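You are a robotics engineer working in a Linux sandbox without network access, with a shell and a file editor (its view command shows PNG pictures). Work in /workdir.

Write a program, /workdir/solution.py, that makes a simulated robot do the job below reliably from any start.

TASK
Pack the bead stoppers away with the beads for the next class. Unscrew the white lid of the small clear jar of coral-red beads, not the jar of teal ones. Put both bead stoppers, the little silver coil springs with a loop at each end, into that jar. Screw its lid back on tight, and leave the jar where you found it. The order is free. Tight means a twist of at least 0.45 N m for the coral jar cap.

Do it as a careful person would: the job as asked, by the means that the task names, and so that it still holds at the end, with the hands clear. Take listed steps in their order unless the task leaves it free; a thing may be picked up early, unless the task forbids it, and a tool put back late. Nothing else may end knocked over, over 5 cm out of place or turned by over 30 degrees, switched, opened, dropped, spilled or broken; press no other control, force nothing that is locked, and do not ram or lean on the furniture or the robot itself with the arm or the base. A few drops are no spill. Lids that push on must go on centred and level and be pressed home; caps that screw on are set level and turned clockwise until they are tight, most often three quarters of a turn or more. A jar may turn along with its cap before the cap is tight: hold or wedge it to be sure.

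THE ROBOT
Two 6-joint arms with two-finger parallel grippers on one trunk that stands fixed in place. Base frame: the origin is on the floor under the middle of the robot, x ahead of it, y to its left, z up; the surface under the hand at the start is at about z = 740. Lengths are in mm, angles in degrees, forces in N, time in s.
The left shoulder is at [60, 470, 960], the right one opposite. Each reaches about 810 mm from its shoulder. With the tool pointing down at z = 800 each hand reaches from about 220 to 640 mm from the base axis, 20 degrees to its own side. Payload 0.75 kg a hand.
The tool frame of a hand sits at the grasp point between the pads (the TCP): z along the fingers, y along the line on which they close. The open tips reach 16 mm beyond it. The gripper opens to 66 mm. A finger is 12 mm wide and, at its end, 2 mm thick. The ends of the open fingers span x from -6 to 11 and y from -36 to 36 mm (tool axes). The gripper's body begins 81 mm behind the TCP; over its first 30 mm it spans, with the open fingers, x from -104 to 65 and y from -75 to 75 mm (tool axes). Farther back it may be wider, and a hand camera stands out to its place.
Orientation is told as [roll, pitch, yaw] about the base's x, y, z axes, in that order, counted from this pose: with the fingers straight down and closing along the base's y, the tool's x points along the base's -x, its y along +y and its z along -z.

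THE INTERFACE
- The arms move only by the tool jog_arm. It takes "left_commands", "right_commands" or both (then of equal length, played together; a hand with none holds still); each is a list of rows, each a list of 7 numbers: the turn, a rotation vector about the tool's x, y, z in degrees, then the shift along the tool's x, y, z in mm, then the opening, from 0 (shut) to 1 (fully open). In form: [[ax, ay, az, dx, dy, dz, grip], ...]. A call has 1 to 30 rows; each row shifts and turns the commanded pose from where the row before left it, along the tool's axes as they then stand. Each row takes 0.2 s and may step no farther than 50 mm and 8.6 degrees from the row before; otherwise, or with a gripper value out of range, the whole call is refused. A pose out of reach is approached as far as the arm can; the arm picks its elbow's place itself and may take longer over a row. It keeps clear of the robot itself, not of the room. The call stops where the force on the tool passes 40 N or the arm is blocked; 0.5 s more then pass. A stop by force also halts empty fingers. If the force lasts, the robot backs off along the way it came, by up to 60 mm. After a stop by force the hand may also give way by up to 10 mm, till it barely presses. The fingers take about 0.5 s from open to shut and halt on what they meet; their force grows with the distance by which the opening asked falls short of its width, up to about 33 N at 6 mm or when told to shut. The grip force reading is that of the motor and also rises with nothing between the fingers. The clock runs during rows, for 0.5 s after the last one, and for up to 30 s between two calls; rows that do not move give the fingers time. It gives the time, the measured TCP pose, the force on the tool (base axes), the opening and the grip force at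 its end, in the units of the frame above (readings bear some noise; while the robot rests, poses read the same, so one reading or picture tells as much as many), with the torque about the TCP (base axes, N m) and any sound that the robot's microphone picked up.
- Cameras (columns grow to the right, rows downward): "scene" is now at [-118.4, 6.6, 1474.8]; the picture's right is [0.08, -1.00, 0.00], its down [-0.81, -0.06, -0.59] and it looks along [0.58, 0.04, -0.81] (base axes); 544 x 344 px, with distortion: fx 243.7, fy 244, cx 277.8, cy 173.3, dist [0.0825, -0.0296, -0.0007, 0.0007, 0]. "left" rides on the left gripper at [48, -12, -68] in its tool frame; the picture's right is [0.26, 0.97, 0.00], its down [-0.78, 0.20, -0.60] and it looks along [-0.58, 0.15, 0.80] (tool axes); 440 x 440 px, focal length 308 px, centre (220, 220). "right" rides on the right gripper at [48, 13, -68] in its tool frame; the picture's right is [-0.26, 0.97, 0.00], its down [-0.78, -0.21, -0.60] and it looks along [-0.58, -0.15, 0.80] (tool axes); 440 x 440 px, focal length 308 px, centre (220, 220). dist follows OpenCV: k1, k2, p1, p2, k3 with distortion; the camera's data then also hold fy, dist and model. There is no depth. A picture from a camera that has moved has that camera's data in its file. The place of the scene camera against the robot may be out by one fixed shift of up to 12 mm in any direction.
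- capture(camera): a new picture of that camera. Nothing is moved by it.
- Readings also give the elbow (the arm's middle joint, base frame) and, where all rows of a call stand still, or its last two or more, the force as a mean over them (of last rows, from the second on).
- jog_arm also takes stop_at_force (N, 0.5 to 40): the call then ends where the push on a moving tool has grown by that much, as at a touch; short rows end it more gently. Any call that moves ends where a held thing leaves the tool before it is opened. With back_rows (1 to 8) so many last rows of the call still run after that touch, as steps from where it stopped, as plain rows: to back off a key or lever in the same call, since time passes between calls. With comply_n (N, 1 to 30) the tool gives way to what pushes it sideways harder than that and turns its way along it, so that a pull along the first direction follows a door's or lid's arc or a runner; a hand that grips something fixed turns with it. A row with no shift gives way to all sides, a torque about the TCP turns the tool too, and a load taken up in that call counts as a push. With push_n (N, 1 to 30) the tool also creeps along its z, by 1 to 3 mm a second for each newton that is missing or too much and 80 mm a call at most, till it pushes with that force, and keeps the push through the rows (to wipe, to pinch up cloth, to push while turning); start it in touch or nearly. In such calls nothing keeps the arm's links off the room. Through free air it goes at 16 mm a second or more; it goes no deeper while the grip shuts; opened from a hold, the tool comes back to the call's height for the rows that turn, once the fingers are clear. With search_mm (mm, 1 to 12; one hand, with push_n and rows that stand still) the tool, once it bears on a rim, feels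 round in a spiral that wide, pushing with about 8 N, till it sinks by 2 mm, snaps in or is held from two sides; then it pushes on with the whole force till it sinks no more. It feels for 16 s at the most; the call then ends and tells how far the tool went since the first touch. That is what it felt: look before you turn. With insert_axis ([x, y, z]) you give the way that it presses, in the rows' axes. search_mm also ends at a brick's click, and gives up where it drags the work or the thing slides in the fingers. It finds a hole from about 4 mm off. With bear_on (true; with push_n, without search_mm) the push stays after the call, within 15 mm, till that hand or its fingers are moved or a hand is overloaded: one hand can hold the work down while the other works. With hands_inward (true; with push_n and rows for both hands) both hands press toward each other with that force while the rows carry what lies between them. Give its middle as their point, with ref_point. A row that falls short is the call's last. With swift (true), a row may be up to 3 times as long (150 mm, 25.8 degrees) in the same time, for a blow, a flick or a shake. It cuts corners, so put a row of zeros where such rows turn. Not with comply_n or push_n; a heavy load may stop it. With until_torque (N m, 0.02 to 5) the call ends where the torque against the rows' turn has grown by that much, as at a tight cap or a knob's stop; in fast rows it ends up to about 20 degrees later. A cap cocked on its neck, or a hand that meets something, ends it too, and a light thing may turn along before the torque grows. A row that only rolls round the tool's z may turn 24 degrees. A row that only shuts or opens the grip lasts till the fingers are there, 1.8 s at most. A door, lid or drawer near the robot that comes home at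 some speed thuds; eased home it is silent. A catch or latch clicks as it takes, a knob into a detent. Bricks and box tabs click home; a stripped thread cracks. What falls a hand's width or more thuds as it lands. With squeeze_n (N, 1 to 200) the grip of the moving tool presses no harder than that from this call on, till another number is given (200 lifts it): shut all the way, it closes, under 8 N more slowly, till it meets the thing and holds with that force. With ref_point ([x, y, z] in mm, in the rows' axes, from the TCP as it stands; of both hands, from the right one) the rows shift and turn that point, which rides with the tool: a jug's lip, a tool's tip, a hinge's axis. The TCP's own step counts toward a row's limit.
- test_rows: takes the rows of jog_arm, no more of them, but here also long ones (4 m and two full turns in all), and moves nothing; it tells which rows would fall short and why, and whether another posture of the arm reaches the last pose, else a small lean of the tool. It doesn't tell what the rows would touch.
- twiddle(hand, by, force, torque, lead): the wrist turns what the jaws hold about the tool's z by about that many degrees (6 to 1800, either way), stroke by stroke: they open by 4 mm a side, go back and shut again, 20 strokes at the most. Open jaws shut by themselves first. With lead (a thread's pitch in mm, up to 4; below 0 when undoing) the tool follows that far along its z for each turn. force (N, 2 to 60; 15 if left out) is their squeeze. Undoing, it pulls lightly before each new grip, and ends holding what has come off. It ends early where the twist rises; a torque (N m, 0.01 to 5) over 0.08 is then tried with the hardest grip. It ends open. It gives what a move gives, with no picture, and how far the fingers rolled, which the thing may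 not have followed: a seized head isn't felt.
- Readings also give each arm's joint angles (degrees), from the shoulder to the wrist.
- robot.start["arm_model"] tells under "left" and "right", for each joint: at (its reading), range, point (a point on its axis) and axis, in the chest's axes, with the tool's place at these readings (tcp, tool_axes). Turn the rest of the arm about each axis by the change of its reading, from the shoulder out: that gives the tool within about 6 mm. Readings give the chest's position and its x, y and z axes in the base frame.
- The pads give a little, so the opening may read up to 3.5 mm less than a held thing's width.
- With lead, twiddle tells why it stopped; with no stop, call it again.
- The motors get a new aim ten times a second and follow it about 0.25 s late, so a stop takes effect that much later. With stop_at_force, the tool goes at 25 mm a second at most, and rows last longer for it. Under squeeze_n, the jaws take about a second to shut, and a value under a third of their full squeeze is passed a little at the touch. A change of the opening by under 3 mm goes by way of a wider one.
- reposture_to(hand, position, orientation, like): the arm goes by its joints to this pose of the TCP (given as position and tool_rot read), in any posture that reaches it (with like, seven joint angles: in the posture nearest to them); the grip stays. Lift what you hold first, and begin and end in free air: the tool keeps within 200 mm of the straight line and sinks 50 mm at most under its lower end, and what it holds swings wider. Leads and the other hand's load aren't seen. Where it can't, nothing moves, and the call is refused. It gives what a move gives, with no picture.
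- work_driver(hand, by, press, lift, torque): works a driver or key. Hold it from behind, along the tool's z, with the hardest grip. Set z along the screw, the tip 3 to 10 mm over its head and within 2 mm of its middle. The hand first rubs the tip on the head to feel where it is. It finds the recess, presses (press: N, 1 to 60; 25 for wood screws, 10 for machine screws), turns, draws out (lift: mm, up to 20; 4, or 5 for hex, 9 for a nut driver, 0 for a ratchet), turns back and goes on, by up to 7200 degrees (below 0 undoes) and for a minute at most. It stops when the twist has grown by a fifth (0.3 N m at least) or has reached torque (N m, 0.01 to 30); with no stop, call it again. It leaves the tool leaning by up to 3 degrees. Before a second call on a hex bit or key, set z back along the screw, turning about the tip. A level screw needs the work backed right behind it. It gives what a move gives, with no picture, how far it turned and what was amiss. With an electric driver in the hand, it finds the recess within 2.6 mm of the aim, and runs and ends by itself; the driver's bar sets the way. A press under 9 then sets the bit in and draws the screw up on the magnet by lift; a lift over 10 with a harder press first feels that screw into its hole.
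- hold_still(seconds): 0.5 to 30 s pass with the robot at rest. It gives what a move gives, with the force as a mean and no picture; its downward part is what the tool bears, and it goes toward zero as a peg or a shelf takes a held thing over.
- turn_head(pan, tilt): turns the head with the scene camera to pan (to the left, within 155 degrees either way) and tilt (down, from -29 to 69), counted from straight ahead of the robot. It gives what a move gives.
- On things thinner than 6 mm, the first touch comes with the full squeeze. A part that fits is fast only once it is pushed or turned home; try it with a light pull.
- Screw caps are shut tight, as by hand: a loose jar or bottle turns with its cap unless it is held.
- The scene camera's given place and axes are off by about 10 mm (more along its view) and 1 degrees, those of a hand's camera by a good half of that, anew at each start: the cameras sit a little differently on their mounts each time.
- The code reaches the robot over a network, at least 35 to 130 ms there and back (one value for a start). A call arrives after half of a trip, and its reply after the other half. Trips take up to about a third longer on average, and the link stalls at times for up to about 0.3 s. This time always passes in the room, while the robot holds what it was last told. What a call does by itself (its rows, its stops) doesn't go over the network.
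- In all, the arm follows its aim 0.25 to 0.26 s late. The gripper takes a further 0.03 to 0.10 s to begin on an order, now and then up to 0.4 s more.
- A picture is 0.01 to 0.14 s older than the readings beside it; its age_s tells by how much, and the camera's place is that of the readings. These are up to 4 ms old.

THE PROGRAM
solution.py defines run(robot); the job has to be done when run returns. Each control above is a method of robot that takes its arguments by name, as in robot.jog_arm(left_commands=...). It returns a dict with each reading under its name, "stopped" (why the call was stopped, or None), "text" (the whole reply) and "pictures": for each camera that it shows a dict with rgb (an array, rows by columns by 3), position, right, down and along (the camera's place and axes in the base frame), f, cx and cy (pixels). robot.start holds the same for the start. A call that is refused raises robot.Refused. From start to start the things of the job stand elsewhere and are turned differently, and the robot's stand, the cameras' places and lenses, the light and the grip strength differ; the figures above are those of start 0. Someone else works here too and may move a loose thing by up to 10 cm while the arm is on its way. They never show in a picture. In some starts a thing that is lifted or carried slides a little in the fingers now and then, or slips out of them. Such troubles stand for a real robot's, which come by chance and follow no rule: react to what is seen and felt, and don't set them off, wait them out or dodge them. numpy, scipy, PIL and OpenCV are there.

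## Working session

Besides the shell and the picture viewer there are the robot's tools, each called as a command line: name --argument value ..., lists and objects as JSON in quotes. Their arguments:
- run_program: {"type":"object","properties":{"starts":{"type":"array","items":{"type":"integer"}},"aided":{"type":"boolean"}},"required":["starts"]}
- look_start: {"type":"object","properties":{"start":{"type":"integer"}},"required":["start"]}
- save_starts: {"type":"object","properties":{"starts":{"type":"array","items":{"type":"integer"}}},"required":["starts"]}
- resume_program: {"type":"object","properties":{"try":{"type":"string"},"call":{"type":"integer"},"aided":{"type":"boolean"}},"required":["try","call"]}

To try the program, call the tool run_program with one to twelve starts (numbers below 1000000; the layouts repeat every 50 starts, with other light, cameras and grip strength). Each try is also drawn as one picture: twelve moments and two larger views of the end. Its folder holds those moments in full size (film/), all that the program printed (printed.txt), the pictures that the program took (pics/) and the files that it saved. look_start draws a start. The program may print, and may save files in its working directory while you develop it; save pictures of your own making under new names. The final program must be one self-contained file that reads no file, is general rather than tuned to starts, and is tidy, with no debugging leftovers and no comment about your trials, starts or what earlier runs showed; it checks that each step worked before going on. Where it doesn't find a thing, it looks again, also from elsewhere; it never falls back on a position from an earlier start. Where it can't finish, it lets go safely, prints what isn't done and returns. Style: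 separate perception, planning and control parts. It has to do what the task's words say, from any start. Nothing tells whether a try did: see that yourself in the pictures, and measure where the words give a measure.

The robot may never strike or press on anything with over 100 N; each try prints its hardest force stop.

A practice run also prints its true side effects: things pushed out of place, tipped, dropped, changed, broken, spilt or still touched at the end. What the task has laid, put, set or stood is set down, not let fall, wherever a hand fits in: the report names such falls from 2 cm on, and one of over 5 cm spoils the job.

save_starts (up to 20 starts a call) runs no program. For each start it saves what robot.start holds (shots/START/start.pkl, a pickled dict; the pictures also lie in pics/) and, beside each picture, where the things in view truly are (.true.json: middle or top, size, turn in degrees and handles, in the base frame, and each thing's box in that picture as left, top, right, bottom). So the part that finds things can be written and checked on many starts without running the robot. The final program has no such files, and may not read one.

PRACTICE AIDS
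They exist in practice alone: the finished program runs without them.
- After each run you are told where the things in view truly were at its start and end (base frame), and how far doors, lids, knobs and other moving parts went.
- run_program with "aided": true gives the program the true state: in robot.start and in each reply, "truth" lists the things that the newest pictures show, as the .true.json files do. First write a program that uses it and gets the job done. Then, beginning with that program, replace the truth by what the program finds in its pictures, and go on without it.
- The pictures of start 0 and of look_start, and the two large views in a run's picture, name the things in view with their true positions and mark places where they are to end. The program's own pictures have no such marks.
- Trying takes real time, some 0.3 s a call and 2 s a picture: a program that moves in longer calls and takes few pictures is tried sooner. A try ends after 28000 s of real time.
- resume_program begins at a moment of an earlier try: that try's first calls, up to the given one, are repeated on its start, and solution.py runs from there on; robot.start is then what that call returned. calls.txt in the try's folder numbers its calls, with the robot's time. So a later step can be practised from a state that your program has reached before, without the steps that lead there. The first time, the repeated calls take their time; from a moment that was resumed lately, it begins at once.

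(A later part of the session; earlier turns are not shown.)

```bash
cd /workdir && for s in 76 78; do grep breakaway runs/028_start$s/trace.txt | cut -c1-260; done; for s in 79 80; do echo == $s; grep -E '##|!!|RAISED|find_fallen|regain|unscrew|grip_lid|lid_lies|lid_in_hand|lid_over_seat' runs/028_start$s/trace.txt | sed -E 's/; the commanded.* F/ F/; s/ stopper\[.*//' | cut -c1-250 | head -40; done; grep -A14 'dropped aside' runs/028_start80/trace.txt | cut -c1-200
```

```text
## breakaway -0.06@162.0 -0.24@161.9 -0.44@161.9 -0.58@161.8 -0.63@161.4 -0.55@159.8 -0.58@159.7 -0.67@159.5 -0.84@159.4 -0.71@158.3 -0.89@158.1 -0.92@157.3 -0.96@156.9 -0.94@156.0 -0.91@155.3 -0.96@154.7
## breakaway -0.07@99.6 -0.23@99.4 -0.46@99.4 -0.6@99.3 -0.6@98.8 -0.55@97.7 -0.54@97.0 -0.48@96.1 -0.52@95.5 -0.46@94.5 -0.41@93.8 -0.4@93.0 -0.36@92.2 -0.33@91.4 -0.36@90.7 -0.31@89.8
## breakaway -0.13@163.4 -0.25@163.4 -0.5@163.2 -0.63@163.1 -0.75@163.0 -0.77@162.5 -0.63@161.4 -0.59@160.2 -0.5@159.2 -0.53@158.6 -0.73@158.5 -0.86@158.4 -0.92@158.1 -1.02@157.4 -0.99@156.9 -1.02@156.2
## breakaway -0.1@99.7 -0.23@99.6 -0.5@99.5 -0.67@99.4 -0.7@99.0 -0.63@97.9 -0.6@97.3 -0.57@96.5 -0.58@95.6 -0.54@95.1 -0.49@94.1 -0.45@93.0 -0.44@92.3 -0.41@91.4 -0.39@90.9 -0.34@89.9
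== 79
73 grip_lid lid[ 350.  -101.5  870.8] ax[0.2 0.7] s0.98 op 52.0/59.3 v15  
## breakaway -0.05@161.1 -0.33@161.1 -0.45@161.1 -0.56@160.9 -0.72@160.7 -0.95@160.6 -0.93@160.0 -0.95@159.4 -0.96@158.8 -0.93@158.2 -0.96@157.2 -0.95@156.7 -1.0@156.4 -0.96@155.4 -0.98@154.3 -0.91@153.5
98 lid_over_seat lid[373.1 -85.6 876.9] ax[0.1 0.1] s0.00 lid[373.8 -84.6 877.3] ax[0.4 1. ] s0.88 op 51.9/59.3 v16  ead jar[350, -100, 837]y-90t0 jar cap[350, -100, 883]y-123t1
98 unscrew  op 51.9/59.3 v16  
## dropped over jar [ 349.6 -100.   913.2] 0.0
107 check_lid_held RAISED the lid has slipped out of the right hand v16 ead jar[350, -100, 837]y-90t0 jar cap[350, -100, 874]y-123t0
116 find_fallen_lid lid[351.3 -99.2 873.3] ax[ 0.9 -0.3] s0.97 op 52.0/66.1 v17  
136 grip_lid lid[ 349.  -100.9  875. ] ax[1.1 0.6] s0.99 op 52.0/59.4 v20  
139 lid_over_seat lid[372.9 -85.9 880. ] ax[-0.1  0.7] s0.00 lid[373.6 -85.3 877.2] ax[-0.   0.4] s0.89 op 52.0/59.4 v21  ead jar[349, -101, 840]y-90t0 jar cap[350, -100, 883]y-122t0
139 unscrew  op 52.0/59.4 v21  
140 regain_lid  op 52.0/59.4 v21  
   ## sound 147.2 ['heard: thud']
## dropped aside [ 496.1 -298.9  933.2] 0.0
149 check_lid_held RAISED the lid has slipped out of the right hand v21 ead jar[350, -101, 840]y-90t0 jar cap[474, -334, 746]y129t0
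163 find_fallen_lid lid[ 477.  -338.6  736.6] ax[ 3.6 -7.4] s0.92 op 52.0/66.0 v23  
183 grip_lid lid[ 475.  -334.2  745.2] ax[0.3 0.1] s0.99 op 52.0/59.3 v26  
188 regain_lid  op 52.0/59.3 v26  
331 lid_in_hand lid[ 0.7 -0.1 10.5] ax[0.3 0.8] s0.99 op 51.9/59.3 v43  ead jar[352, -100, 837]y-90t0 jar cap[353, -101, 896]y-34t1
## dropped at seat [ 348.9 -101.   901.2] 0.2
335 lid_over_seat lid[376.7 -86.2 877.5] ax[-0.2  1.2] s0.00 lid[380.2 -92.6 869.4] ax[ 4.7 -7.4] s0.87 op 51.7/0.2 v44  ead jar[353, -103, 839]y-90t9 jar cap[356, -108, 875]y-25t9
338 lid_over_seat lid[376.6 -86.1 877.5] ax[-0.2  1.2] s0.00 lid[380.1 -92.5 869.4] ax[ 4.6 -7.3] s0.87 op 51.7/0.2 v45  ead jar[353, -103, 839]y-90t9 jar cap[356, -108, 875]y-25t9
350 lid_over_seat lid[379.5 -81.6 876.2] ax[0.4 1.9] s0.00 lid[382.6 -87.2 868.3] ax[ 4.5 -5.5] s0.89 op 51.7/0.2 v46  ead jar[356, -99, 839]y-89t7 jar cap[359, -102, 875]y-25t7
   !! right 351.7 stopped in row 4 (right hand): the force on the tool passed its limit at 40 N (the reading F[8.6, 14.5, 7.6] T[0.35, 0.22, 0.07] q[  60.2   34.5   67.3  -19.5   89.7 -150.3]
   !! right 353.3 stopped in row 5 (right hand): the force on the tool passed its limit at 40 N (the reading F[4.4, 8.6, 4.6] T[0.13, 0.19, 0.01] q[  61.2   36.3   64.   -23.    93.6 -149.1]
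353 lid_over_seat lid[384.2 -78.4 876.6] ax[3.  3.6] s0.00 lid[386.5 -83.6 868.8] ax[ 6.9 -2.9] s0.94 op 51.7/0.2 v47  ead jar[358, -97, 839]y-89t8 jar cap[363, -99, 875]y-24t8
   !! right 358.5 stopped in row 5 (right hand): the force on the tool passed its limit at 40 N (the reading F[5.1, 10.0, 4.2] T[0.27, 0.43, -0.12] q[  62.9   39.7   58.1  -29.2  100.2 -148.5]
   !! right 363.8 stopped in row 6 (right hand): the force on the tool passed its limit at 40 N (the reading F[5.8, 10.7, 5.4] T[0.27, 0.42, -0.07] q[  62.9   39.9   58.   -29.2  100.2 -148.3]
364 lid_over_seat lid[387.1 -74.8 876.4] ax[4.4 5.2] s0.00 lid[389.  -79.6 868.8] ax[ 7.8 -0.9] s0.91 op 51.7/0.2 v48  ead jar[360, -94, 839]y-88t8 jar cap[365, -95, 875]y-24t8
   !! right 365.5 stopped in row 5 (right hand): the force on the tool passed its limit at 40 N (the reading F[8.5, 15.9, 6.3] T[0.38, 0.5, -0.09] q[  62.8   40.6   56.7  -29.3  100.7 -148.9]
366 lid_over_seat lid[387.7 -74.4 868.8] ax[5.1 5.8] s0.00 lid[390.1 -78.5 868.7] ax[ 8.5 -0. ] s0.90 op 51.7/0.2 v49  ead jar[361, -94, 839]y-88t9 jar cap[367, -94, 875]y-24t9
366 lid_lies_at False op 51.7/0.2 v49  
376 lid_over_seat lid[388.5 -74.6 869.2] ax[4.9 5.6] s0.00 lid[390.9 -78.7 869.2] ax[ 8.5 -0.4] s0.92 op 51.7/0.2 v50  ead jar[362, -94, 839]y-88t8 jar cap[367, -94, 875]y-23t8
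376 lid_lies_at False op 51.7/0.2 v50  
378 lid_over_seat lid[388.8 -77.1 876.9] ax[4.1 4.8] s0.00 lid[389.2 -79.7 868.7] ax[ 7.7 -1.3] s0.89 op 51.7/0.2 v52  ead jar[361, -94, 839]y-88t8 jar cap[366, -95, 875]y-24t8
388 lid_over_seat lid[388.2 -76.6 876.7] ax[4.4 5. ] s0.00 lid[387.7 -78.  868.6] ax[6.8 0.3] s0.92 op 51.3/0.2 v53  ead jar[360, -94, 839]y-88t7 jar cap[364, -94, 875]y-24t7
397 lid_over_seat lid[389.  -76.2 877. ] ax[4.9 5.4] s0.00 lid[388.4 -77.7 868.8] ax[7.2 0.9] s0.93 op 51.6/0.2 v54  ead jar[360, -94, 839]y-88t7 jar cap[365, -93, 875]y-24t7
402 lid_over_seat lid[389.1 -76.2 877. ] ax[4.9 5.4] s0.00 lid[388.6 -77.7 868.9] ax[7.3 0.9] s0.92 op 51.6/0.2 v55  ead jar[360, -93, 839]y-88t7 jar cap[365, -93, 875]y-24t7
   !! right 404.5 right hand out of reach, approached as far as the arm can F[3.3, 5.6, 4.4] T[-0.29, 0.12, -0.25] q[  63.5   46.5   61.4  -42.6  102.7 -151.2]
   !! right 405.3 right hand out of reach, approached as far as the arm can F[3.4, 4.5, 5.3] T[-0.3, 0.09, -0.23] q[  63.5   46.5   61.3  -42.6  102.7 -151.2]
405 lid_over_seat lid[389.4 -76.  876.9] ax[5.  5.4] s0.00 lid[388.9 -77.6 868.8] ax[7.4 0.8] s0.92 op 51.6/0.2 v56  ead jar[361, -93, 839]y-88t7 jar cap[365, -93, 875]y-24t7
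== 80
73 grip_lid lid[ 352.2 -153.1  870.8] ax[1.2 0.8] s1.00 op 52.1/59.4 v15  
## breakaway -0.07@163.9 -0.24@164.0 -0.38@164.0 -0.66@163.8 -0.75@163.6 -0.83@163.3 -0.9@162.9 -1.01@162.5 -0.9@161.3 -1.03@160.7 -1.03@160.3 -0.91@159.4 -1.05@158.9 -1.0@158.1 -0.88@157.5 -0.92@156.5
97 lid_over_seat lid[ 338.5 -156.9  890.5] ax[0.1 0.1] s0.00 lid[ 339.6 -155.9  894.4] ax[0.4 0.5] s0.89 op 52.1/59.4 v16  ead jar[350, -151, 838]y-90t0 jar cap[351, -150, 888]y-120t1
97 unscrew  op 52.1/59.4 v16  
## dropped over jar [ 352.2 -153.5  917.4] 0.0
104 check_lid_held RAISED the lid has slipped out of the right hand v16 ead jar[350, -151, 839]y-90t0 jar cap[350, -151, 875]y-120t0
113 find_fallen_lid lid[ 354.1 -155.7  875.2] ax[1.2 2.5] s0.96 op 52.1/66.1 v17  
129 grip_lid lid[ 352.1 -153.5  876.1] ax[1.8 0.7] s1.00 op 52.1/58.5 v20  
131 lid_over_seat lid[ 337.9 -157.3  892.5] ax[0.  0.5] s0.00 lid[ 338.6 -156.8  891.4] ax[0.  0.4] s0.89 op 52.1/58.5 v21  ead jar[349, -152, 840]y-90t1 jar cap[350, -151, 885]y-119t0
131 unscrew  op 52.1/58.5 v21  
133 regain_lid  op 52.1/58.5 v21  
   ## sound 139.1 ['heard: thud']
## dropped aside [ 479.2 -363.8  933.6] 0.0
140 check_lid_held RAISED the lid has slipped out of the right hand v21 ead jar[350, -151, 840]y-90t0 jar cap[474, -358, 746]y-161t0
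149 find_fallen_lid lid[ 354.4 -155.4  849.3] ax[ 2.8 -3.1] s0.80 op 52.1/66.1 v22  
161 see_lid RAISED the right camera doesn't find the lid v25 ead jar[350, -151, 840]y-90t0 jar cap[474, -358, 746]y-161t0
176 see_lid RAISED the right camera doesn't find the lid v28 ead jar[350, -151, 840]y-90t0 jar cap[474, -358, 746]y-161t0
203 see_lid RAISED the right camera doesn't find the lid v34 ead jar[350, -151, 840]y-90t0 jar cap[474, -358, 746]y-161t0
## dropped aside [ 479.2 -363.8  933.6] 0.0
140 check_lid_held RAISED the lid has slipped out of the right hand v21 ead jar[350, -151, 840]y-90t0 jar cap[474, -358, 746]y-161t0
149 find_fallen_lid lid[ 354.4 -155.4  849.3] ax[ 2.8 -3.1] s0.80 op 52.1/66.1 v22  
161 see_lid RAISED the right camera doesn't find the lid v25 ead jar[350, -151, 840]y-90t0 jar cap[474, -358, 746]y-161t0
176 see_lid RAISED the right camera doesn't find the lid v28 ead jar[350, -151, 840]y-90t0 jar cap[474, -358, 746]y-161t0
191 see_lid lid[ 363.3 -147.   851.9] ax[7.2 4.6] s0.81 op 52.1/66.1 v31  
   r settle<2.0 n1 miss[0.5 1.1 0.4] q[30.7 79.1] 
203 see_lid RAISED the right camera doesn't find the lid v34 ead jar[350, -151, 840]y-90t0 jar cap[474, -358, 746]y-161t0
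215 wind_down  op 66.0/66.1 v34  
```

```bash
cd /workdir; ls; cat build.sh; wc -l src/*; cat src/10_head.py
```

```text
__pycache__
build.sh
dev
lay.py
pics
runs
shots
solution.py
src
src_v1
src_v2
src_v3
src_v4
src_v5
start0
#!/bin/sh
cd /workdir; cat src/10_head.py src/20_perception.py src/25_stoppers.py src/30_planning.py src/40_control.py "$@" > solution.py; python3 -m py_compile solution.py && wc -l solution.py
  186 src/10_head.py
  344 src/20_perception.py
  114 src/25_stoppers.py
  170 src/30_planning.py
  255 src/40_control.py
  699 src/50_task.py
 1768 total
"""Put the two bead stoppers into the jar of coral beads and screw its lid back on.

The left hand holds the jar from the side while the right hand turns the lid from above. The right hand keeps the lid
while the left one fetches the stoppers. Lengths are in mm, angles in degrees.
"""
import contextlib
import functools
import itertools

import cv2
import numpy as np
from scipy.ndimage import map_coordinates
from scipy.optimize import least_squares
from scipy.spatial import cKDTree
from scipy.spatial.transform import Rotation

# The things of the job
TABLE_Z = 740.0
LID_RADIUS, LID_HEIGHT, LID_BEVEL = 28.5, 11.4, 0.6
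JAR_RADIUS, JAR_HEIGHT, MOUTH_RADIUS = 28.0, 72.0, 22.5
RIM_OVER_LID = 2.5                      # heights on the jar count from the middle of the closed lid
BEADS_RADIUS, BEADS_UNDER_LID = 24.5, 53.0
BLOCK_SIZE = 60.0                       # the cube on which the jar stands
LID_Z = TABLE_Z + BLOCK_SIZE + JAR_HEIGHT - RIM_OVER_LID
COIL_LENGTH, COIL_RADIUS = 13.5, 4.7
LOOP_ALONG, LOOP_ACROSS, LOOP_RADII = 12.15, 3.3, (5.45, 7.6)

# The gripper, in its tool frame
FULL_OPENING = 66.0
TIP_Z = 16.0
TIP_NEAR_X, TIP_FAR_X, TIP_THICKNESS = 7.5, -2.25, 2.25
NEAR_SLOPE, FAR_SLOPE, OUTER_SLOPE, INNER_SLOPE = 0.214, 0.342, 0.407, 0.091
PAD_X = (TIP_NEAR_X + TIP_FAR_X) / 2

UP = np.array([0.0, 0.0, 1.0])
FINGERS_DOWN = np.diag([-1.0, 1.0, -1.0])


class Failure(Exception):
    """A step of the job could not be done."""


# ---------------------------------------------------------------------------------------------------------------------
# Geometry
# ---------------------------------------------------------------------------------------------------------------------

def unit(v):
    return v / np.linalg.norm(v, axis=-1, keepdims=True)


def turn(rotation_vector):
    return Rotation.from_rotvec(rotation_vector, degrees=True).as_matrix()


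def turn_vector(matrix):
    return Rotation.from_matrix(matrix).as_rotvec(degrees=True)


def attitude(roll, pitch, yaw):
    return Rotation.from_euler("xyz", [roll, pitch, yaw], degrees=True).as_matrix() @ FINGERS_DOWN


def attitude_angles(matrix):
    return Rotation.from_matrix(matrix @ FINGERS_DOWN).as_euler("xyz", degrees=True)


def angle_between(a, b):
    return np.degrees(np.arctan2(np.linalg.norm(np.cross(a, b)), np.dot(a, b)))


def turn_onto(a, b):
    """The smallest rotation that takes direction a to direction b."""
    normal = np.cross(a, b)
    return turn(normal / (np.linalg.norm(normal) + 1e-12) * angle_between(a, b))


def bearing(v):
    return np.degrees(np.arctan2(v[1], v[0]))


def wrapped(angle, period=360.0):
    return (angle + period / 2) % period - period / 2


class Pose:
    """A place p and axes R (as columns)."""

    def __init__(self, p, R):
        self.p, self.R = np.array(p, float), np.array(R, float)

    def __matmul__(self, other):
        return Pose(self.outward(other.p), self.R @ other.R)

    def inverse(self):
        return Pose(-self.R.T @ self.p, self.R.T)

    def outward(self, points):
        return np.asarray(points, float) @ self.R.T + self.p

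    def inward(self, points):
        return (np.asarray(points, float) - self.p) @ self.R

    def shifted(self, shift):
        return Pose(self.p + shift, self.R)

    def advanced(self, distance):
        return self.shifted(self.R[:, 2] * distance)

    def rolled(self, angle):
        return Pose(self.p, self.R @ turn(UP * angle))

    @classmethod
    def placing(cls, local_point, target, R):
        """The pose with axes R that has its local_point at target."""
        return cls(target - R @ np.asarray(local_point, float), R)


class Kinematics:
    """Forward and inverse kinematics of one arm, from the robot's own description."""

    TURN_WEIGHT = 3.0                   # mm that count as much as one degree
    FOREARM_WEIGHT = np.array([0, 0, 0, 0.2, 0, 0])     # keeps the forearm from whirling when the wrist is straight

    def __init__(self, start, side):
        model = start["arm_model"][side]
        chest = Pose(start["chest position"], np.array(start["chest axes"]).T)
        self.moving = [i for i, (low, high) in enumerate(model["range"]) if high > low]
        self.zero = np.array(model["at"])[self.moving]
        self.limits = np.array(model["range"])[self.moving]
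        self.points = chest.outward(np.array(model["point"])[self.moving])
        self.axes = unit(np.array(model["axis"])[self.moving] @ chest.R.T)
        self.tool = chest @ Pose(model["tcp"], turn(turn_vector(np.array(model["tool_axes"]).T)))
        self.shoulder, elbow, wrist = self.points[[1, 2, 4]]
        self.arm_length = np.linalg.norm(elbow - self.shoulder) + np.linalg.norm(wrist - elbow)
        self.hand_length = np.linalg.norm(self.tool.p - wrist)

    def forward(self, joints):
        return self._pose_and_jacobian(joints)[0]

    def _pose_and_jacobian(self, joints):
        link, points, axes = Pose(np.zeros(3), np.eye(3)), [], []
        for point, axis, R in zip(self.points, self.axes, turn(self.axes * (joints - self.zero)[:, None])):
            points.append(link.outward(point))
            axes.append(link.R @ axis)
            link = link @ Pose(point - R @ point, R)
        pose, axes = link @ self.tool, np.array(axes)
        return pose, np.vstack([np.radians(np.cross(axes, pose.p - np.array(points))).T, self.TURN_WEIGHT * axes.T])

    def inverse(self, target, seed):
        """The joint angles for target that are nearest to seed."""
        joints = np.array(seed, float)
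        unrolled = joints - np.clip(joints, -20, 20)
        for _ in range(80):
            pose, jacobian = self._pose_and_jacobian(joints)
            error = np.r_[target.p - pose.p, self.TURN_WEIGHT * turn_vector(target.R @ pose.R.T)]
            step = np.linalg.solve(jacobian.T @ jacobian + np.diag(self.FOREARM_WEIGHT ** 2 + 0.05),
                                   jacobian.T @ error - self.FOREARM_WEIGHT ** 2 * (joints - unrolled))
            joints += step * min(1.0, 12 / (np.abs(step).max() + 1e-9))
            if np.abs(step).max() < 0.003:
                break
        return joints

    def posture(self, target):
        """The joint angles for target with the elbow up and the forearm unrolled."""
        waist = self.zero[0] + self.axes[0][2] * wrapped(
            bearing(target.p - self.shoulder) - bearing(self.points[4] - self.shoulder))
        seeds = ([waist, 35, 90, 0, wrist, roll] for wrist, roll in itertools.product((60, -50), (0, 110, -110)))
        found = [self.inverse(target, seed) for seed in seeds]
        found = [np.r_[q[:3], wrapped(q[3:])] for q in found]
        return min(found, key=lambda q: abs(q[3]) + 20 * np.linalg.norm(self.forward(q).p - target.p) + 500 * (q[2] < 12))

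    def sweep(self, start, goal):
        """Joint angles on the way from start to goal, where the tool's height and distance from the waist change evenly."""
        def spot(pose):
            return np.array([np.linalg.norm((pose.p - self.shoulder)[:2]), pose.p[2]])

        here, there = self.forward(start), self.forward(goal)
        count = int(max(np.abs(goal - start).max() / 6, np.linalg.norm(there.p - here.p) / 28,
                        np.linalg.norm(turn_vector(there.R @ here.R.T)) / 6)) + 1
        path = []
        for share in np.arange(1, count) / count:
            joints = start + share * (goal - start)
            pose = self.forward(joints)
            out, up = spot(here) + share * (spot(there) - spot(here)) - spot(pose)
            path.append(self.inverse(pose.shifted(unit((pose.p - self.shoulder) * [1, 1, 0]) * out + UP * up), joints))
        return path + [goal]
```

```bash
cd /workdir; cat src/50_task.py | head -520
```

```text
# ---------------------------------------------------------------------------------------------------------------------
# The job
# ---------------------------------------------------------------------------------------------------------------------

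STOPPER_COUNT = 2
THREAD_PITCH, THREAD_TURN = 3.5, 255.0
SEATED_HEIGHT = 3.5                     # of a lid that rests on the neck, over its place when closed
TIGHT_TORQUE, TORQUE_MARGIN = 0.45, 0.15


class LostSight(Failure):
    """A thing is not where it was last seen."""


class Mark:
    """The middle of the closed lid as an arm finds it in one posture, with the hand's lean there."""

    def __init__(self, arm, centre):
        self.arm, self.centre, self.lean = arm, centre, arm.lean

    def recall(self, drift=0.0):
        self.arm.lean = self.lean
        return self.centre + drift


def see_lid(arm, guess, spread):
    """The lid near the guess; if it doesn't show, the hand backs off a little and looks again."""
    lid = find_lid(arm.look(), guess, spread)
    if lid is None:
        lid = find_lid(arm.look(), guess, spread + 15, tilt_spread=8)
    if lid is None and not arm.holding:
        arm.move(arm.pose.advanced(-15), step=8)
        lid = find_lid(arm.look(), guess, spread + 15)
    if lid is None:
        raise LostSight(f"the {arm.side} camera doesn't find the lid")
    return lid


def count_near(point, places):
    return sum(np.linalg.norm(point - place) < 30 for place in places)


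def attempt(step, undo, times=3):
    """Run step; where it loses sight of something, undo it and start it afresh."""
    for times_left in reversed(range(times)):
        try:
            return step()
        except LostSight:
            undo()
            if not times_left:
                raise


class Jar:
    """Finding, holding, opening and closing the jar."""

    def __init__(self, rig, left, right):
        self.rig, self.left, self.right = rig, left, right
        self.front = self.side = self.mouth = self.top = None       # marks for the four postures at the jar
        self.front_pose = self.release_pitch = None                 # the left hand's stand-off, and its slant at the mouth
        self.seat = None                                            # the closed lid, in the holding left hand's frame
        self.seat_over_beads = None                                 # the way from the beads to there
        self.home = None                                            # where the right hand first found the lid
        self.drift = np.zeros(3)                                    # how far the jar has moved since it was marked
        self.lid_state = "untouched"

    @property
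    def centre(self):
        return self.top.centre + self.drift

    # --- Finding it --------------------------------------------------------------------------------------------------

    def guesses(self):
        """Places where the lid may be: where it was, then from the head's camera, then from a sweep of the left hand."""
        def within_reach(view):
            places = [place + UP * BEADS_UNDER_LID for place, _ in coral_patches(view, LID_Z - BEADS_UNDER_LID)]
            return [place for place in places if np.linalg.norm(place - left.kinematics.shoulder) < 850 and
                    np.linalg.norm(place - right.kinematics.shoulder) < 700]

        left, right = self.left, self.right
        if self.home is not None:
            yield self.home
        yield from within_reach(self.rig.scene_view())
        for pan in (-20, 10):
            self.rig.call("turn_head", pan=pan, tilt=55)
            yield from within_reach(self.rig.scene_view())
        for point in plan_survey((330, 470), (-200, 0, 200), LID_Z, left.pose.p):
            right.stand_aside(point)
            view = left.look_at(point, 300)
            yield from within_reach(view) if view else []

    def find(self):
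        """Find the white lid over the coral beads with the left camera."""
        for guess in self.guesses():
            self.right.stand_aside(guess)
            view = self.left.look_at(guess - UP * 20, 230)
            beads = view and locate_beads(view, guess - UP * BEADS_UNDER_LID, 150)
            lid = beads is not None and find_lid(view, Lid(beads + UP * BEADS_UNDER_LID), 35)
            if lid:
                return self.left.level_by(lid)
        raise Failure("the jar of coral beads wasn't found")

    def mark_mouth(self, centre):
        """While the lid is on and easy to see, note where the jar is for the postures that will fill it."""
        left = self.left
        self.front_pose = plan_view(left.kinematics, left.mount, centre - UP * 30, 200)
        if self.front_pose is None:
            raise Failure("the jar is out of the left hand's reach")
        left.swing(self.front_pose)
        left.settle(self.front_pose, 3)
        view = left.look()
        beads = locate_beads(view, centre - UP * BEADS_UNDER_LID, 50)
        if beads is None:
            raise LostSight("the left camera doesn't find the jar")
        lid = Lid(beads + UP * BEADS_UNDER_LID)
        self.front, self.drift = Mark(left, lid.centre), np.zeros(3)
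        self.release_pitch = plan_release_pitch(left.kinematics, lid.centre)
        for place, spread in [(FAR_IN_SIGHT, 30)] + [(NEAR_IN_SIGHT, 12)] * 3:
            left.swing(Pose.placing(place, lid.centre, left.lean @ facing(left.kinematics, lid.centre, self.release_pitch)))
            expected, lid = lid, left.level_by(see_lid(left, lid, spread))
            if place == NEAR_IN_SIGHT and np.linalg.norm(lid.centre - expected.centre) < 5:
                self.mouth = Mark(left, lid.centre)
                left.swing(self.front_pose)
                return
        raise LostSight("the views of the lid disagree")

    def inspect(self):
        """See from the front where the open jar stands now; gives that view and where the beads are in it."""
        left = self.left
        expected = self.front.recall(self.drift) - UP * BEADS_UNDER_LID
        for _ in range(3):
            pose = self.front_pose.shifted(self.drift)
            left.swing(pose)
            left.settle(pose, 2.5)
            view = left.look()
            beads = locate_beads(view, expected, 130)
            if beads is not None:
                surprise = np.linalg.norm(beads - expected)
                self.drift, expected = self.drift + beads - expected, beads
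                if surprise < 8:
                    return view, beads
        raise Failure("the open jar is no longer in sight")

    # --- The left hand on the jar ------------------------------------------------------------------------------------

    def go_beside(self, centre):
        """Bring the left hand level with the jar, short of it; gives the lid as seen from there."""
        left = self.left
        grip = plan_jar_grip(left.kinematics, centre)
        left.swing(grip.advanced(-115).shifted(UP * 25))
        left.settle(grip.advanced(-80), 4)
        guess = nearest_beads(left.look(), centre - UP * BEADS_UNDER_LID) + UP * BEADS_UNDER_LID
        if np.linalg.norm(guess - centre) > 100:
            raise LostSight("the jar isn't in front of the left hand")
        left.settle(plan_jar_grip(left.kinematics, guess).advanced(-75), 8)
        return left.level_by(see_lid(left, Lid(guess), 25))

    def hold_closed(self, centre):
        left = self.left
        lid = self.go_beside(centre)
        for back, within in ((24, 2.0), (0, 1.5)):
            left.settle(plan_jar_grip(left.kinematics, lid.centre).advanced(-back), within, step=12)
            lid = left.level_by(see_lid(left, lid, 7))
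        self.clasp(lid.centre)
        self.seat = see_lid(left, lid, 5).seen_from(left.pose)
        self.side = Mark(left, left.pose.outward(self.seat.centre))
        beads = locate_beads_beside(left.look(), self.side.centre - UP * BEADS_UNDER_LID)
        self.seat_over_beads = None if beads is None else self.side.centre - beads

    def hold_open(self):
        left = self.left
        self.inspect()
        centre = self.side.recall(self.drift)
        grip = plan_jar_grip(left.kinematics, centre)
        left.swing(grip.advanced(-115).shifted(UP * 25))
        for back, within in ((65, 4.0), (24, 1.5)):
            left.settle(grip.advanced(-back), within)
        centre = self.centre_by_beads(centre)
        self.clasp(centre)
        self.note_seat(centre)

    def centre_by_beads(self, guess):
        """The middle of the closed lid, going by the beads before the left hand; the guess if they don't tell."""
        if self.seat_over_beads is None:
            return guess
        beads = locate_beads_beside(self.left.look(), guess - self.seat_over_beads)
        return guess if beads is None else beads + self.seat_over_beads

    def note_seat(self, guess):
        """Note how high and how deep the jar lies in the left hand; sideways the fingers centre it."""
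        centre = self.left.pose.inward(self.centre_by_beads(guess))
        self.seat = Lid([centre[0], self.seat.centre[1], centre[2]], self.seat.axis)

    def clasp(self, centre):
        left = self.left
        grip = plan_jar_grip(left.kinematics, centre)
        left.settle(grip, 1.3, step=8)
        if np.linalg.norm((left.pose.p - grip.p) * [1, 1, 0.6]) > 5:
            raise LostSight("the left hand doesn't get round the jar")
        left.set_grip(0)
        if abs(left.opening - 2 * JAR_RADIUS) > 7:
            raise LostSight("the left hand missed the jar")

    def unclasp(self):
        """If the left hand is beside the jar, open it and draw it back."""
        left = self.left
        held = left.pose
        if held.p[2] < LID_Z and held.R[2, 2] > -0.4:
            left.set_grip(FULL_OPENING)
            left.move(held.advanced(-65), step=12)
            left.move(held.advanced(-115).shifted(UP * 50))

    # --- The right hand on the lid -----------------------------------------------------------------------------------

    def grip_lid(self, lid, roll):
        """Take the lid from above, with the wrist at that roll."""
        right = self.right
        if np.linalg.norm(right.pose.p - lid.centre) > 60:
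            right.swing(Pose(lid.centre + UP * 70, facing(right.kinematics, lid.centre, 90)))
            lid = right.level_by(see_lid(right, lid, 35))
        right.roll(roll - right.joints[5], pace=20)
        for _ in range(3):
            right.settle(plan_lid_grip(right.pose, lid).advanced(-24), 2.0, step=10)
            lid = see_lid(right, lid, 10)
            grip = plan_lid_grip(right.pose, lid)
            right.settle(grip.advanced(-18), 1.2, step=5)
            right.move(grip, step=4, pressing=True)
            if right.pose.p[2] < grip.p[2] + 7:
                break
        else:
            raise LostSight("the right fingers land on top of the lid")
        lid = see_lid(right, lid, 6)
        right.settle(plan_lid_grip(right.pose, lid), 1.2)
        right.set_grip(0)
        if abs(right.opening - 2 * LID_RADIUS) > 5:
            raise LostSight("the right hand missed the lid")
        return lid

    def let_go_of_lid(self, height):
        self.right.set_grip(FULL_OPENING)
        self.right.move(self.right.pose.advanced(-height), step=8)

    def regrip_lid(self, roll):
        lid = LID_IN_HAND.carried_by(self.right.pose)
        self.let_go_of_lid(20)
        attempt(lambda: self.grip_lid(lid, roll), undo=lambda: self.let_go_of_lid(20))

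    def check_lid_held(self):
        if not self.right.holding:
            raise LostSight("the lid has slipped out of the right hand")

    def lid_in_hand(self):
        """The held lid in the right hand's frame."""
        right = self.right
        self.check_lid_held()
        lid = find_lid(right.look(), LID_IN_HAND.carried_by(right.pose), 12, tilt_spread=10)
        return lid.seen_from(right.pose) if lid else LID_IN_HAND

    def find_fallen_lid(self):
        """Look for the lid on the jar, then on the table under the right hand's way."""
        right, (x, y, _) = self.right, self.centre
        survey = plan_survey((x - 60, x + 80), (y - 130, y - 270, y - 410), TABLE_Z + LID_HEIGHT / 2, right.pose.p)
        for point in [self.centre, *survey]:
            view = right.look_at(point, 250)
            lid = view and find_lid(view, Lid(point), 100)
            if lid and abs(lid.centre[2] - point[2]) < 25:
                return lid
        raise Failure("the lid has slipped out of the right hand and wasn't found again")

    def regain_lid(self):
        """Take up the lid that has slipped out of the right hand, while the left one holds the jar."""
        right = self.right
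        right.rise()
        right.set_grip(FULL_OPENING)
        lid = self.find_fallen_lid()
        on_jar = lid.centre[2] > LID_Z - 25
        if not on_jar and not can_take_lid(right.kinematics, lid.centre, self.centre):
            raise Failure("the lid has fallen where the right hand can't get at it")
        attempt(lambda: self.grip_lid(lid, -ROLL_RANGE if on_jar else 0), undo=lambda: self.let_go_of_lid(65))
        if on_jar:
            self.unscrew()
        right.rise()

    def lid_over_seat(self, height):
        """The place at that height over the closed lid's, and the held lid: as the left camera sees it, or else by the
        right hand's reckoning."""
        seat = self.seat.carried_by(self.left.pose)
        goal = Lid(seat.centre + seat.axis * height, seat.axis)
        for spread, tilt_spread in ((12, 3), (22, 7)):
            lid = find_lid(self.left.look(), goal, spread, tilt_spread, least_support=0.68)
            if lid:
                return goal, lid
        lid = self.lid_in_hand().carried_by(self.right.pose)
        return goal, Lid(seat.centre + lid.centre - self.centre, lid.axis)

    def lid_lies_at(self, height, within):
        goal, lid = self.lid_over_seat(height)
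        return abs(lid.centre[2] - goal.centre[2]) < within and angle_between(lid.axis, goal.axis) < 4

    def shift(self, shift):
        """Set the closed jar, which the right hand holds by its lid, down a little to one side."""
        right = self.right
        start = right.pose
        right.settle(start.shifted(UP * 5), 2, step=3)
        right.settle(start.shifted(UP * 5 + shift), 1.5, step=5)
        right.move(start.shifted(shift - UP * 2), step=2, pressing=True)

    # --- Opening -----------------------------------------------------------------------------------------------------

    def open(self):
        attempt(self.take_hold, undo=self.let_go)
        self.unscrew()
        attempt(self.carry_lid_aside, undo=self.regain_lid)
        self.unclasp()

    def take_hold(self):
        """Get the jar into the left hand and its lid into the right one; shift it first if it is too far for that."""
        left, right = self.left, self.right
        lid = self.find()
        from_above, from_side = Mark(left, lid.centre), Mark(left, self.go_beside(lid.centre).centre)
        shift = plan_jar_shift(left.kinematics, from_side.centre, left.lean)
        left.move(left.pose.advanced(-40).shifted(UP * 25))
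        if shift.any():
            found = self.grip_lid(lid, 0).centre
            self.home = found if self.home is None else self.home
            self.shift(shift)
            self.let_go_of_lid(60)
            right.stand_aside(lid.centre)
        self.mark_mouth(from_above.recall(shift))
        self.hold_closed(from_side.recall(shift))
        self.top = Mark(right, self.grip_lid(Lid(from_above.centre + shift), ROLL_RANGE).centre)
        self.home = self.top.centre if self.home is None else self.home

    def unscrew(self):
        """Turn the wrist back to its end and lift the lid. If that wasn't enough, go on, but with a light twist only."""
        right = self.right
        self.lid_state = "loose"
        for most_torque in (3.0, 0.4, 0.4):
            right.roll(-ROLL_RANGE - right.joints[5], THREAD_PITCH, until_torque=most_torque)
            turned = right.pose
            right.move(turned.advanced(-11), step=3)
            goal, lid = self.lid_over_seat(13)
            if lid.centre[2] > goal.centre[2] - 6:
                self.lid_state = "off"
                return
            right.move(turned, step=3, pressing=True)
            self.regrip_lid(ROLL_RANGE)
        raise Failure("the lid doesn't come off")

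    def carry_lid_aside(self):
        self.right.move(self.right.pose.shifted(UP * 20), step=10)
        self.right.stand_aside(self.centre)
        self.check_lid_held()

    # --- Closing -----------------------------------------------------------------------------------------------------

    def close(self):
        attempt(self.hold_open, undo=self.unclasp)
        for _ in range(3):
            attempt(self.seat_lid, undo=self.regain_lid)
            if self.screw_on():
                self.put_home()
                return
            self.unscrew()
            self.note_seat(self.left.pose.outward(self.seat.centre))
        raise Failure("the lid doesn't go on straight")

    def seat_lid(self):
        """Bring the lid over the jar, line it up by the left camera and set it on the neck."""
        right = self.right
        centre = self.top.recall(self.drift)
        if np.linalg.norm(right.pose.p - centre) > 60:
            over = Pose(centre + UP * 35, facing(right.kinematics, centre, 90))
            right.swing_joints(np.r_[right.kinematics.posture(right.as_read(over))[:5], -ROLL_RANGE])
        in_hand = self.lid_in_hand()
        right.settle(plan_lid_grip(right.pose, Lid(centre + UP * 15), in_hand), 2, step=8)
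        for search_width in (3.0, 4.5, 6.0, 8.0):
            if self.lower_lid(self.line_up_lid(in_hand), search_width):
                break
            right.move(right.pose.shifted(UP * 8), step=3)
            self.note_seat(self.left.pose.outward(self.seat.centre))
        else:
            raise Failure("the lid doesn't sit on the neck")
        self.lid_state = "loose"
        in_hand = self.lid_in_hand()
        if np.linalg.norm(in_hand.centre[:2]) > 2.5 or angle_between(in_hand.axis, LID_IN_HAND.axis) > 4:
            right.roll(20, THREAD_PITCH)
            self.regrip_lid(-ROLL_RANGE)

    def line_up_lid(self, in_hand):
        """Bring the lid level and 11 mm over its closed place; gives the shift that is still missing."""
        right = self.right
        for tries_left in reversed(range(5)):
            goal, lid = self.lid_over_seat(11)
            miss = goal.centre - lid.centre
            if not tries_left or np.linalg.norm(miss[:2]) < 0.9 and angle_between(lid.axis, goal.axis) < 1.5:
                return miss
            target = Lid(right.pose.outward(in_hand.centre) + miss, goal.axis)
            right.settle(plan_lid_grip(right.pose, target, Lid(in_hand.centre, right.pose.R.T @ lid.axis)), 0.9, step=5)

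    def lower_lid(self, miss, search_width):
        """Lower the lined-up lid, feeling round if it lands on the rim; tells whether it sits on the neck."""
        right = self.right
        right.move(right.pose.shifted(miss - UP * 11), step=2, pressing=True)
        if self.lid_lies_at(SEATED_HEIGHT, 2.0):
            return True
        right.feel_round(search_width, push=7.0)
        return self.lid_lies_at(SEATED_HEIGHT, 2.0)

    def screw_on(self):
        """Turn the lid clockwise until it is tight; tells whether it went down straight."""
        right = self.right
        turned, drag = 0.0, 0.2
        while turned < 2.5 * THREAD_TURN:
            if right.joints[5] > ROLL_RANGE - 25:
                self.regrip_lid(-ROLL_RANGE)
            start = right.joints[5]
            room, free = ROLL_RANGE - 15 - start, THREAD_TURN - 50 - turned
            if free > 10:
                stopped = right.roll(min(room, free), THREAD_PITCH, until_torque=0.35)
                drag = drag if stopped else np.clip(right.twist, 0.08, 0.3)
            else:
                stopped = right.roll(room, THREAD_PITCH, pace=3, until_torque=0.25)
            torque = self.tighten(drag) if stopped else 0.0
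            if torque > 0.25:
                if not self.lid_lies_at(0, 2.0):
                    return False
                if torque > TIGHT_TORQUE:
                    self.lid_state = "tight"
                    return True
                self.lid_state, turned = "shut, but not tight", turned + THREAD_TURN / 2
            turned += max(right.joints[5] - start, 10)
        return self.lid_state != "loose"

    def tighten(self, drag):
        """Wind the wrist up in small steps; gives the greatest torque beyond its own drag."""
        right = self.right
        start, peak = right.joints[5], 0.0
        for _ in range(25):
            right.roll(0.7)
            peak = max(peak, right.twist - drag)
            if peak > TIGHT_TORQUE + TORQUE_MARGIN or right.joints[5] > start + 9:
                break
        return peak

    def put_home(self):
        """Let go of the closed jar, and set it back if it has strayed from where it was found."""
        right = self.right
        self.let_go_of_lid(25)
        self.unclasp()
        for _ in range(3):
            lid = see_lid(right, Lid(LID_IN_HAND.carried_by(right.pose.advanced(25)).centre), 12)
            self.drift = lid.centre - self.top.centre
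            if np.linalg.norm((self.home - lid.centre)[:2]) < 5:
                break
            self.shift((self.home - self.grip_lid(lid, 0).centre) * [1, 1, 0])
            self.let_go_of_lid(25)
        self.let_go()

    def let_go(self):
        """Take both hands away from the jar."""
        if self.right.pose.p[2] < LID_Z + 50:
            self.let_go_of_lid(60)
        self.unclasp()


class Picker:
    """One hand's work on the table: finding stoppers, picking them up and laying things down."""

    FAINT, CLEAR = 0.055, 0.075         # scores of a stopper from afar

    def __init__(self, arm, other_arm, jar, survey_xs, survey_ys):
        self.arm, self.other_arm, self.jar = arm, other_arm, jar
        self.survey_xs, self.survey_ys = np.array(survey_xs), np.array(survey_ys)
        self.hints, self.examined, self.misses, self.given_up = [], [], [], []

    def look_at(self, point):
        self.other_arm.stand_aside(point)
        return self.arm.look_at(point, 270)

    def note(self, view, half_width=160):
        """Keep what may be stoppers on the table as hints; gives the clear ones that are still worth a try."""
        found = find_stoppers(view, view.sighted(TABLE_Z + COIL_RADIUS), half_width, self.FAINT)
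        found = [stopper for stopper in found if not count_near(stopper.centre, self.given_up)]
        for stopper in found:
            if not count_near(stopper.centre, self.hints + (self.examined if stopper.score < self.CLEAR else [])):
                self.hints.append(stopper.centre)
        return [stopper for stopper in found if stopper.score > self.CLEAR]

    def fetch(self):
        """Look at the hinted places, then all round the jar, and pick up the first stopper that can be had; gives its
        outline in the tool frame, or None."""
        jar = self.jar.centre
        survey = plan_survey(jar[0] + self.survey_xs, jar[1] + self.survey_ys, TABLE_Z, self.arm.pose.p)
        self.examined, self.misses = [], []
        for _ in range(25):
            if not self.hints and not survey:
                break
            point = (self.hints or survey).pop(0)
            self.examined.append(point)
            view = self.look_at(point)
            found = self.note(view) if view else []
            load = self.try_for(found[0]) if found else None
            if load is not None:
                return load
        return None

    def try_for(self, stopper):
        """Pick the stopper up or else draw it nearer; gives what pick gives. If it stays on the table, it is noted for
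        another try, or given up after several."""
        self.hints = [hint for hint in self.hints if not count_near(hint, [stopper.centre])]
        axes = plan_pick(self.arm.kinematics, stopper, self.jar.centre)
        load = None if axes is None else self.pick(stopper, axes)
        if load is None:
            place = self.draw_nearer(stopper) if axes is None else stopper.centre
            self.misses.append(place)
            if count_near(place, self.misses) < 4:
                self.hints.insert(0, place)
```

```bash
cd /workdir; cat src/50_task.py | sed -n '520,$p'
```

```text
                self.hints.insert(0, place)
            else:
                self.given_up.append(place)
        return load

    def pick(self, stopper, axes):
        """Pinch the stopper across its coil and lift it; gives its outline in the tool frame, or None."""
        arm, load = self.arm, None
        stopper = self.pinch(stopper, axes, PICK_OPENING)
        if stopper and arm.holding and arm.opening < 18:
            load = Pose(np.r_[arm.pose.p[:2], pick_pose(stopper, axes).p[2]], arm.pose.R).inward(stopper_points(stopper))
        elif stopper:
            arm.set_grip(PICK_OPENING)
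        arm.rise()
        if load is None or not arm.holding:
            arm.set_grip(FULL_OPENING)
            return None
        return load - [0, load[:24, 1].mean(), 0]

    def draw_nearer(self, stopper):
        """Move a stopper that can't be picked up as it lies, just above the table; gives where to look for it."""
        arm = self.arm
        plan = plan_draw(arm.kinematics, stopper.centre, self.jar.centre)
        if plan is None:
            return stopper.centre
        axes, shift = plan
        if self.pinch(stopper, axes, WIDE_OPENING) and arm.holding:
            lifted = arm.pose.shifted(UP * 9)
            arm.move(lifted, step=4)
            arm.move(lifted.shifted(shift), step=10)
            arm.touch_down(rows=7)
        place = np.r_[arm.pose.p[:2], stopper.centre[2]]
        arm.set_grip(WIDE_OPENING)
        arm.rise()
        arm.set_grip(FULL_OPENING)
        return place

    def pinch(self, stopper, axes, opening):
        """Come down to the stopper picture by picture, set the fingertips on the table and close them; gives the
        stopper as last seen, or None if it is gone."""
        arm = self.arm
        self.other_arm.stand_aside(stopper.centre)
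        arm.swing(at_travel_height(stand_off(pick_pose(stopper, axes), 60)))
        for distance, within, spread in ((60, 4.0, 35), (26, 2.0, 10), (HOVER, 1.5, 6)):
            arm.settle(stand_off(pick_pose(stopper, axes), distance), within, step=max(12, distance / 3), tries=4)
            heading, stopper = stopper.heading, track_stopper(arm.look(), stopper, spread)
            if stopper is None or abs(wrapped(stopper.heading - heading, 180)) > 35:
                return None
            axes = turn(UP * wrapped(stopper.heading - heading, 180)) @ axes
            if arm.opening > opening + 5:
                arm.set_grip(opening)
        arm.settle(stand_off(pick_pose(stopper, axes), HOVER), 1.4, step=8, tries=4)
        arm.move(pick_pose(stopper, axes), step=4, pressing=True)
        arm.touch_down()
        arm.set_grip(0)
        return stopper

    def lay_down(self, toward):
        """Lay what the hand holds on bare table beside the jar, on the side toward that point; gives the place."""
        arm, jar = self.arm, self.jar.centre
        place = np.r_[jar[:2] + 170 * unit((toward - jar)[:2]), TABLE_Z + COIL_RADIUS]
        arm.rise()
        view = self.look_at(place)
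        spot = view and Stopper(find_bare_spot(view, place, 40), bearing(place - arm.kinematics.shoulder), 1.0)
        axes = spot and plan_pick(arm.kinematics, spot, jar)
        if axes is None:
            raise Failure(f"the {arm.side} hand finds no place for what it holds")
        pose = pick_pose(spot, axes)
        arm.swing(at_travel_height(pose))
        arm.settle(pose.shifted(UP * 28), 4)
        arm.move(pose.shifted(UP * 16), step=4, pressing=True)
        arm.touch_down(rows=9)
        arm.set_grip(arm.opening + 16)
        arm.rise()
        arm.set_grip(FULL_OPENING)
        return spot.centre


class Job:
    """The whole job: the left hand packs, and the right one passes over what the left one can't pick up."""

    def __init__(self, robot):
        rig = Rig(robot)
        self.left, self.right = Arm(rig, "left"), Arm(rig, "right")
        self.jar = Jar(rig, self.left, self.right)
        self.packer = Picker(self.left, self.right, self.jar, (-70, 80), (360, 200, 40, -120))
        self.helper = Picker(self.right, self.left, self.jar, (-60, 100), (100, -60, -220))
        self.packed = 0

    def do(self):
        for arm in (self.left, self.right):
            arm.renew_aim()
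            arm.calibrate_camera()
        self.packer.note(self.left.look(), half_width=220)
        for rounds_left in reversed(range(3)):
            self.jar.open()
            more_in_reach = self.pack()
            self.jar.close()
            if self.packed == STOPPER_COUNT or not rounds_left or not (more_in_reach or self.pass_over()):
                return

    def pack(self):
        """Put stoppers into the open jar; tells whether it had to stop with some still within the left hand's reach."""
        metal = metal_area(*self.jar.inspect())
        for _ in range(4 * STOPPER_COUNT):
            load = self.packer.fetch()
            if load is None:
                return False
            let_go = self.put_in(load)
            if self.left.holding:
                self.packer.hints.insert(0, self.packer.lay_down(self.left.kinematics.shoulder))
                return True
            self.left.set_grip(FULL_OPENING)
            before, metal = metal, metal_area(*self.jar.inspect())
            self.packed += metal > before + (12 if let_go else 40)
            if self.packed == STOPPER_COUNT:
                return False
        return True

    def put_in(self, load):
        """Lower the stopper into the jar's mouth and let it go there; tells whether it got that far."""
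        arm, jar = self.left, self.jar
        jar.inspect()
        opening = max(arm.opening + 7, 20.0)
        mouth = jar.mouth.recall(jar.drift) + UP * RIM_OVER_LID
        pose = plan_release(mouth, arm.lean @ facing(arm.kinematics, mouth, jar.release_pitch), load, opening)
        if not arm.holding or not reaches(arm.kinematics, arm.as_read(pose), stretch=0.985):
            return False
        arm.swing(pose.shifted(UP * 52))
        arm.move(pose.shifted(UP * 34), step=8)
        if arm.settle(pose.shifted(UP * 18), 2.0, step=8, tries=4):
            arm.settle(pose, 2.5, step=5, tries=4)
        arrived = arm.holding and np.linalg.norm((arm.pose.p - pose.p) * [1, 1, 0.4]) < 6
        if arrived:
            arm.set_grip(opening)
        arm.move(Pose([*arm.pose.p[:2], pose.p[2] + 35], arm.pose.R), step=8)
        return arrived

    def pass_over(self):
        """With the jar closed, lay a stopper where the left hand can have it; tells whether there was one."""
        self.left.swing_joints(self.left.rest_joints)
        self.helper.hints, self.helper.given_up = self.packer.given_up, []
        for _ in range(3):
            if self.helper.fetch() is None:
                return False
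            place = self.helper.lay_down(self.left.kinematics.shoulder)
            view = self.helper.look_at(place)
            if view and any(np.linalg.norm(found.centre - place) < 60 for found in self.helper.note(view)):
                self.packer.hints, self.packer.given_up = [place], []
                return True
        return False

    def wind_down(self):
        """Put down whatever is held and take the hands clear."""
        self.jar.unclasp()
        if self.left.holding:
            self.packer.lay_down(self.left.kinematics.shoulder)
        self.left.rise()
        if self.right.holding and (self.jar.lid_state == "off" or self.right.opening < LID_RADIUS):
            self.left.swing_joints(self.left.rest_joints)
            self.helper.lay_down(self.right.kinematics.shoulder)
        self.jar.let_go()

    def undone(self):
        """What is left of the job, in words."""
        things = [] if self.jar.lid_state == "tight" else [f"the lid is {self.jar.lid_state}"]
        if self.packed < STOPPER_COUNT:
            things.append(f"{STOPPER_COUNT - self.packed} of {STOPPER_COUNT} stoppers were not seen to go into the jar")
        return things


def run(robot):
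    job = Job(robot)
    for step in (job.do, job.wind_down):
        try:
            step()
        except (Failure, robot.Refused) as trouble:
            print(f"Stopped: {trouble}.")
    undone = job.undone()
    print(f"Not done: {'; '.join(undone)}." if undone else "Both stoppers are in the jar and its lid is tight.")
```

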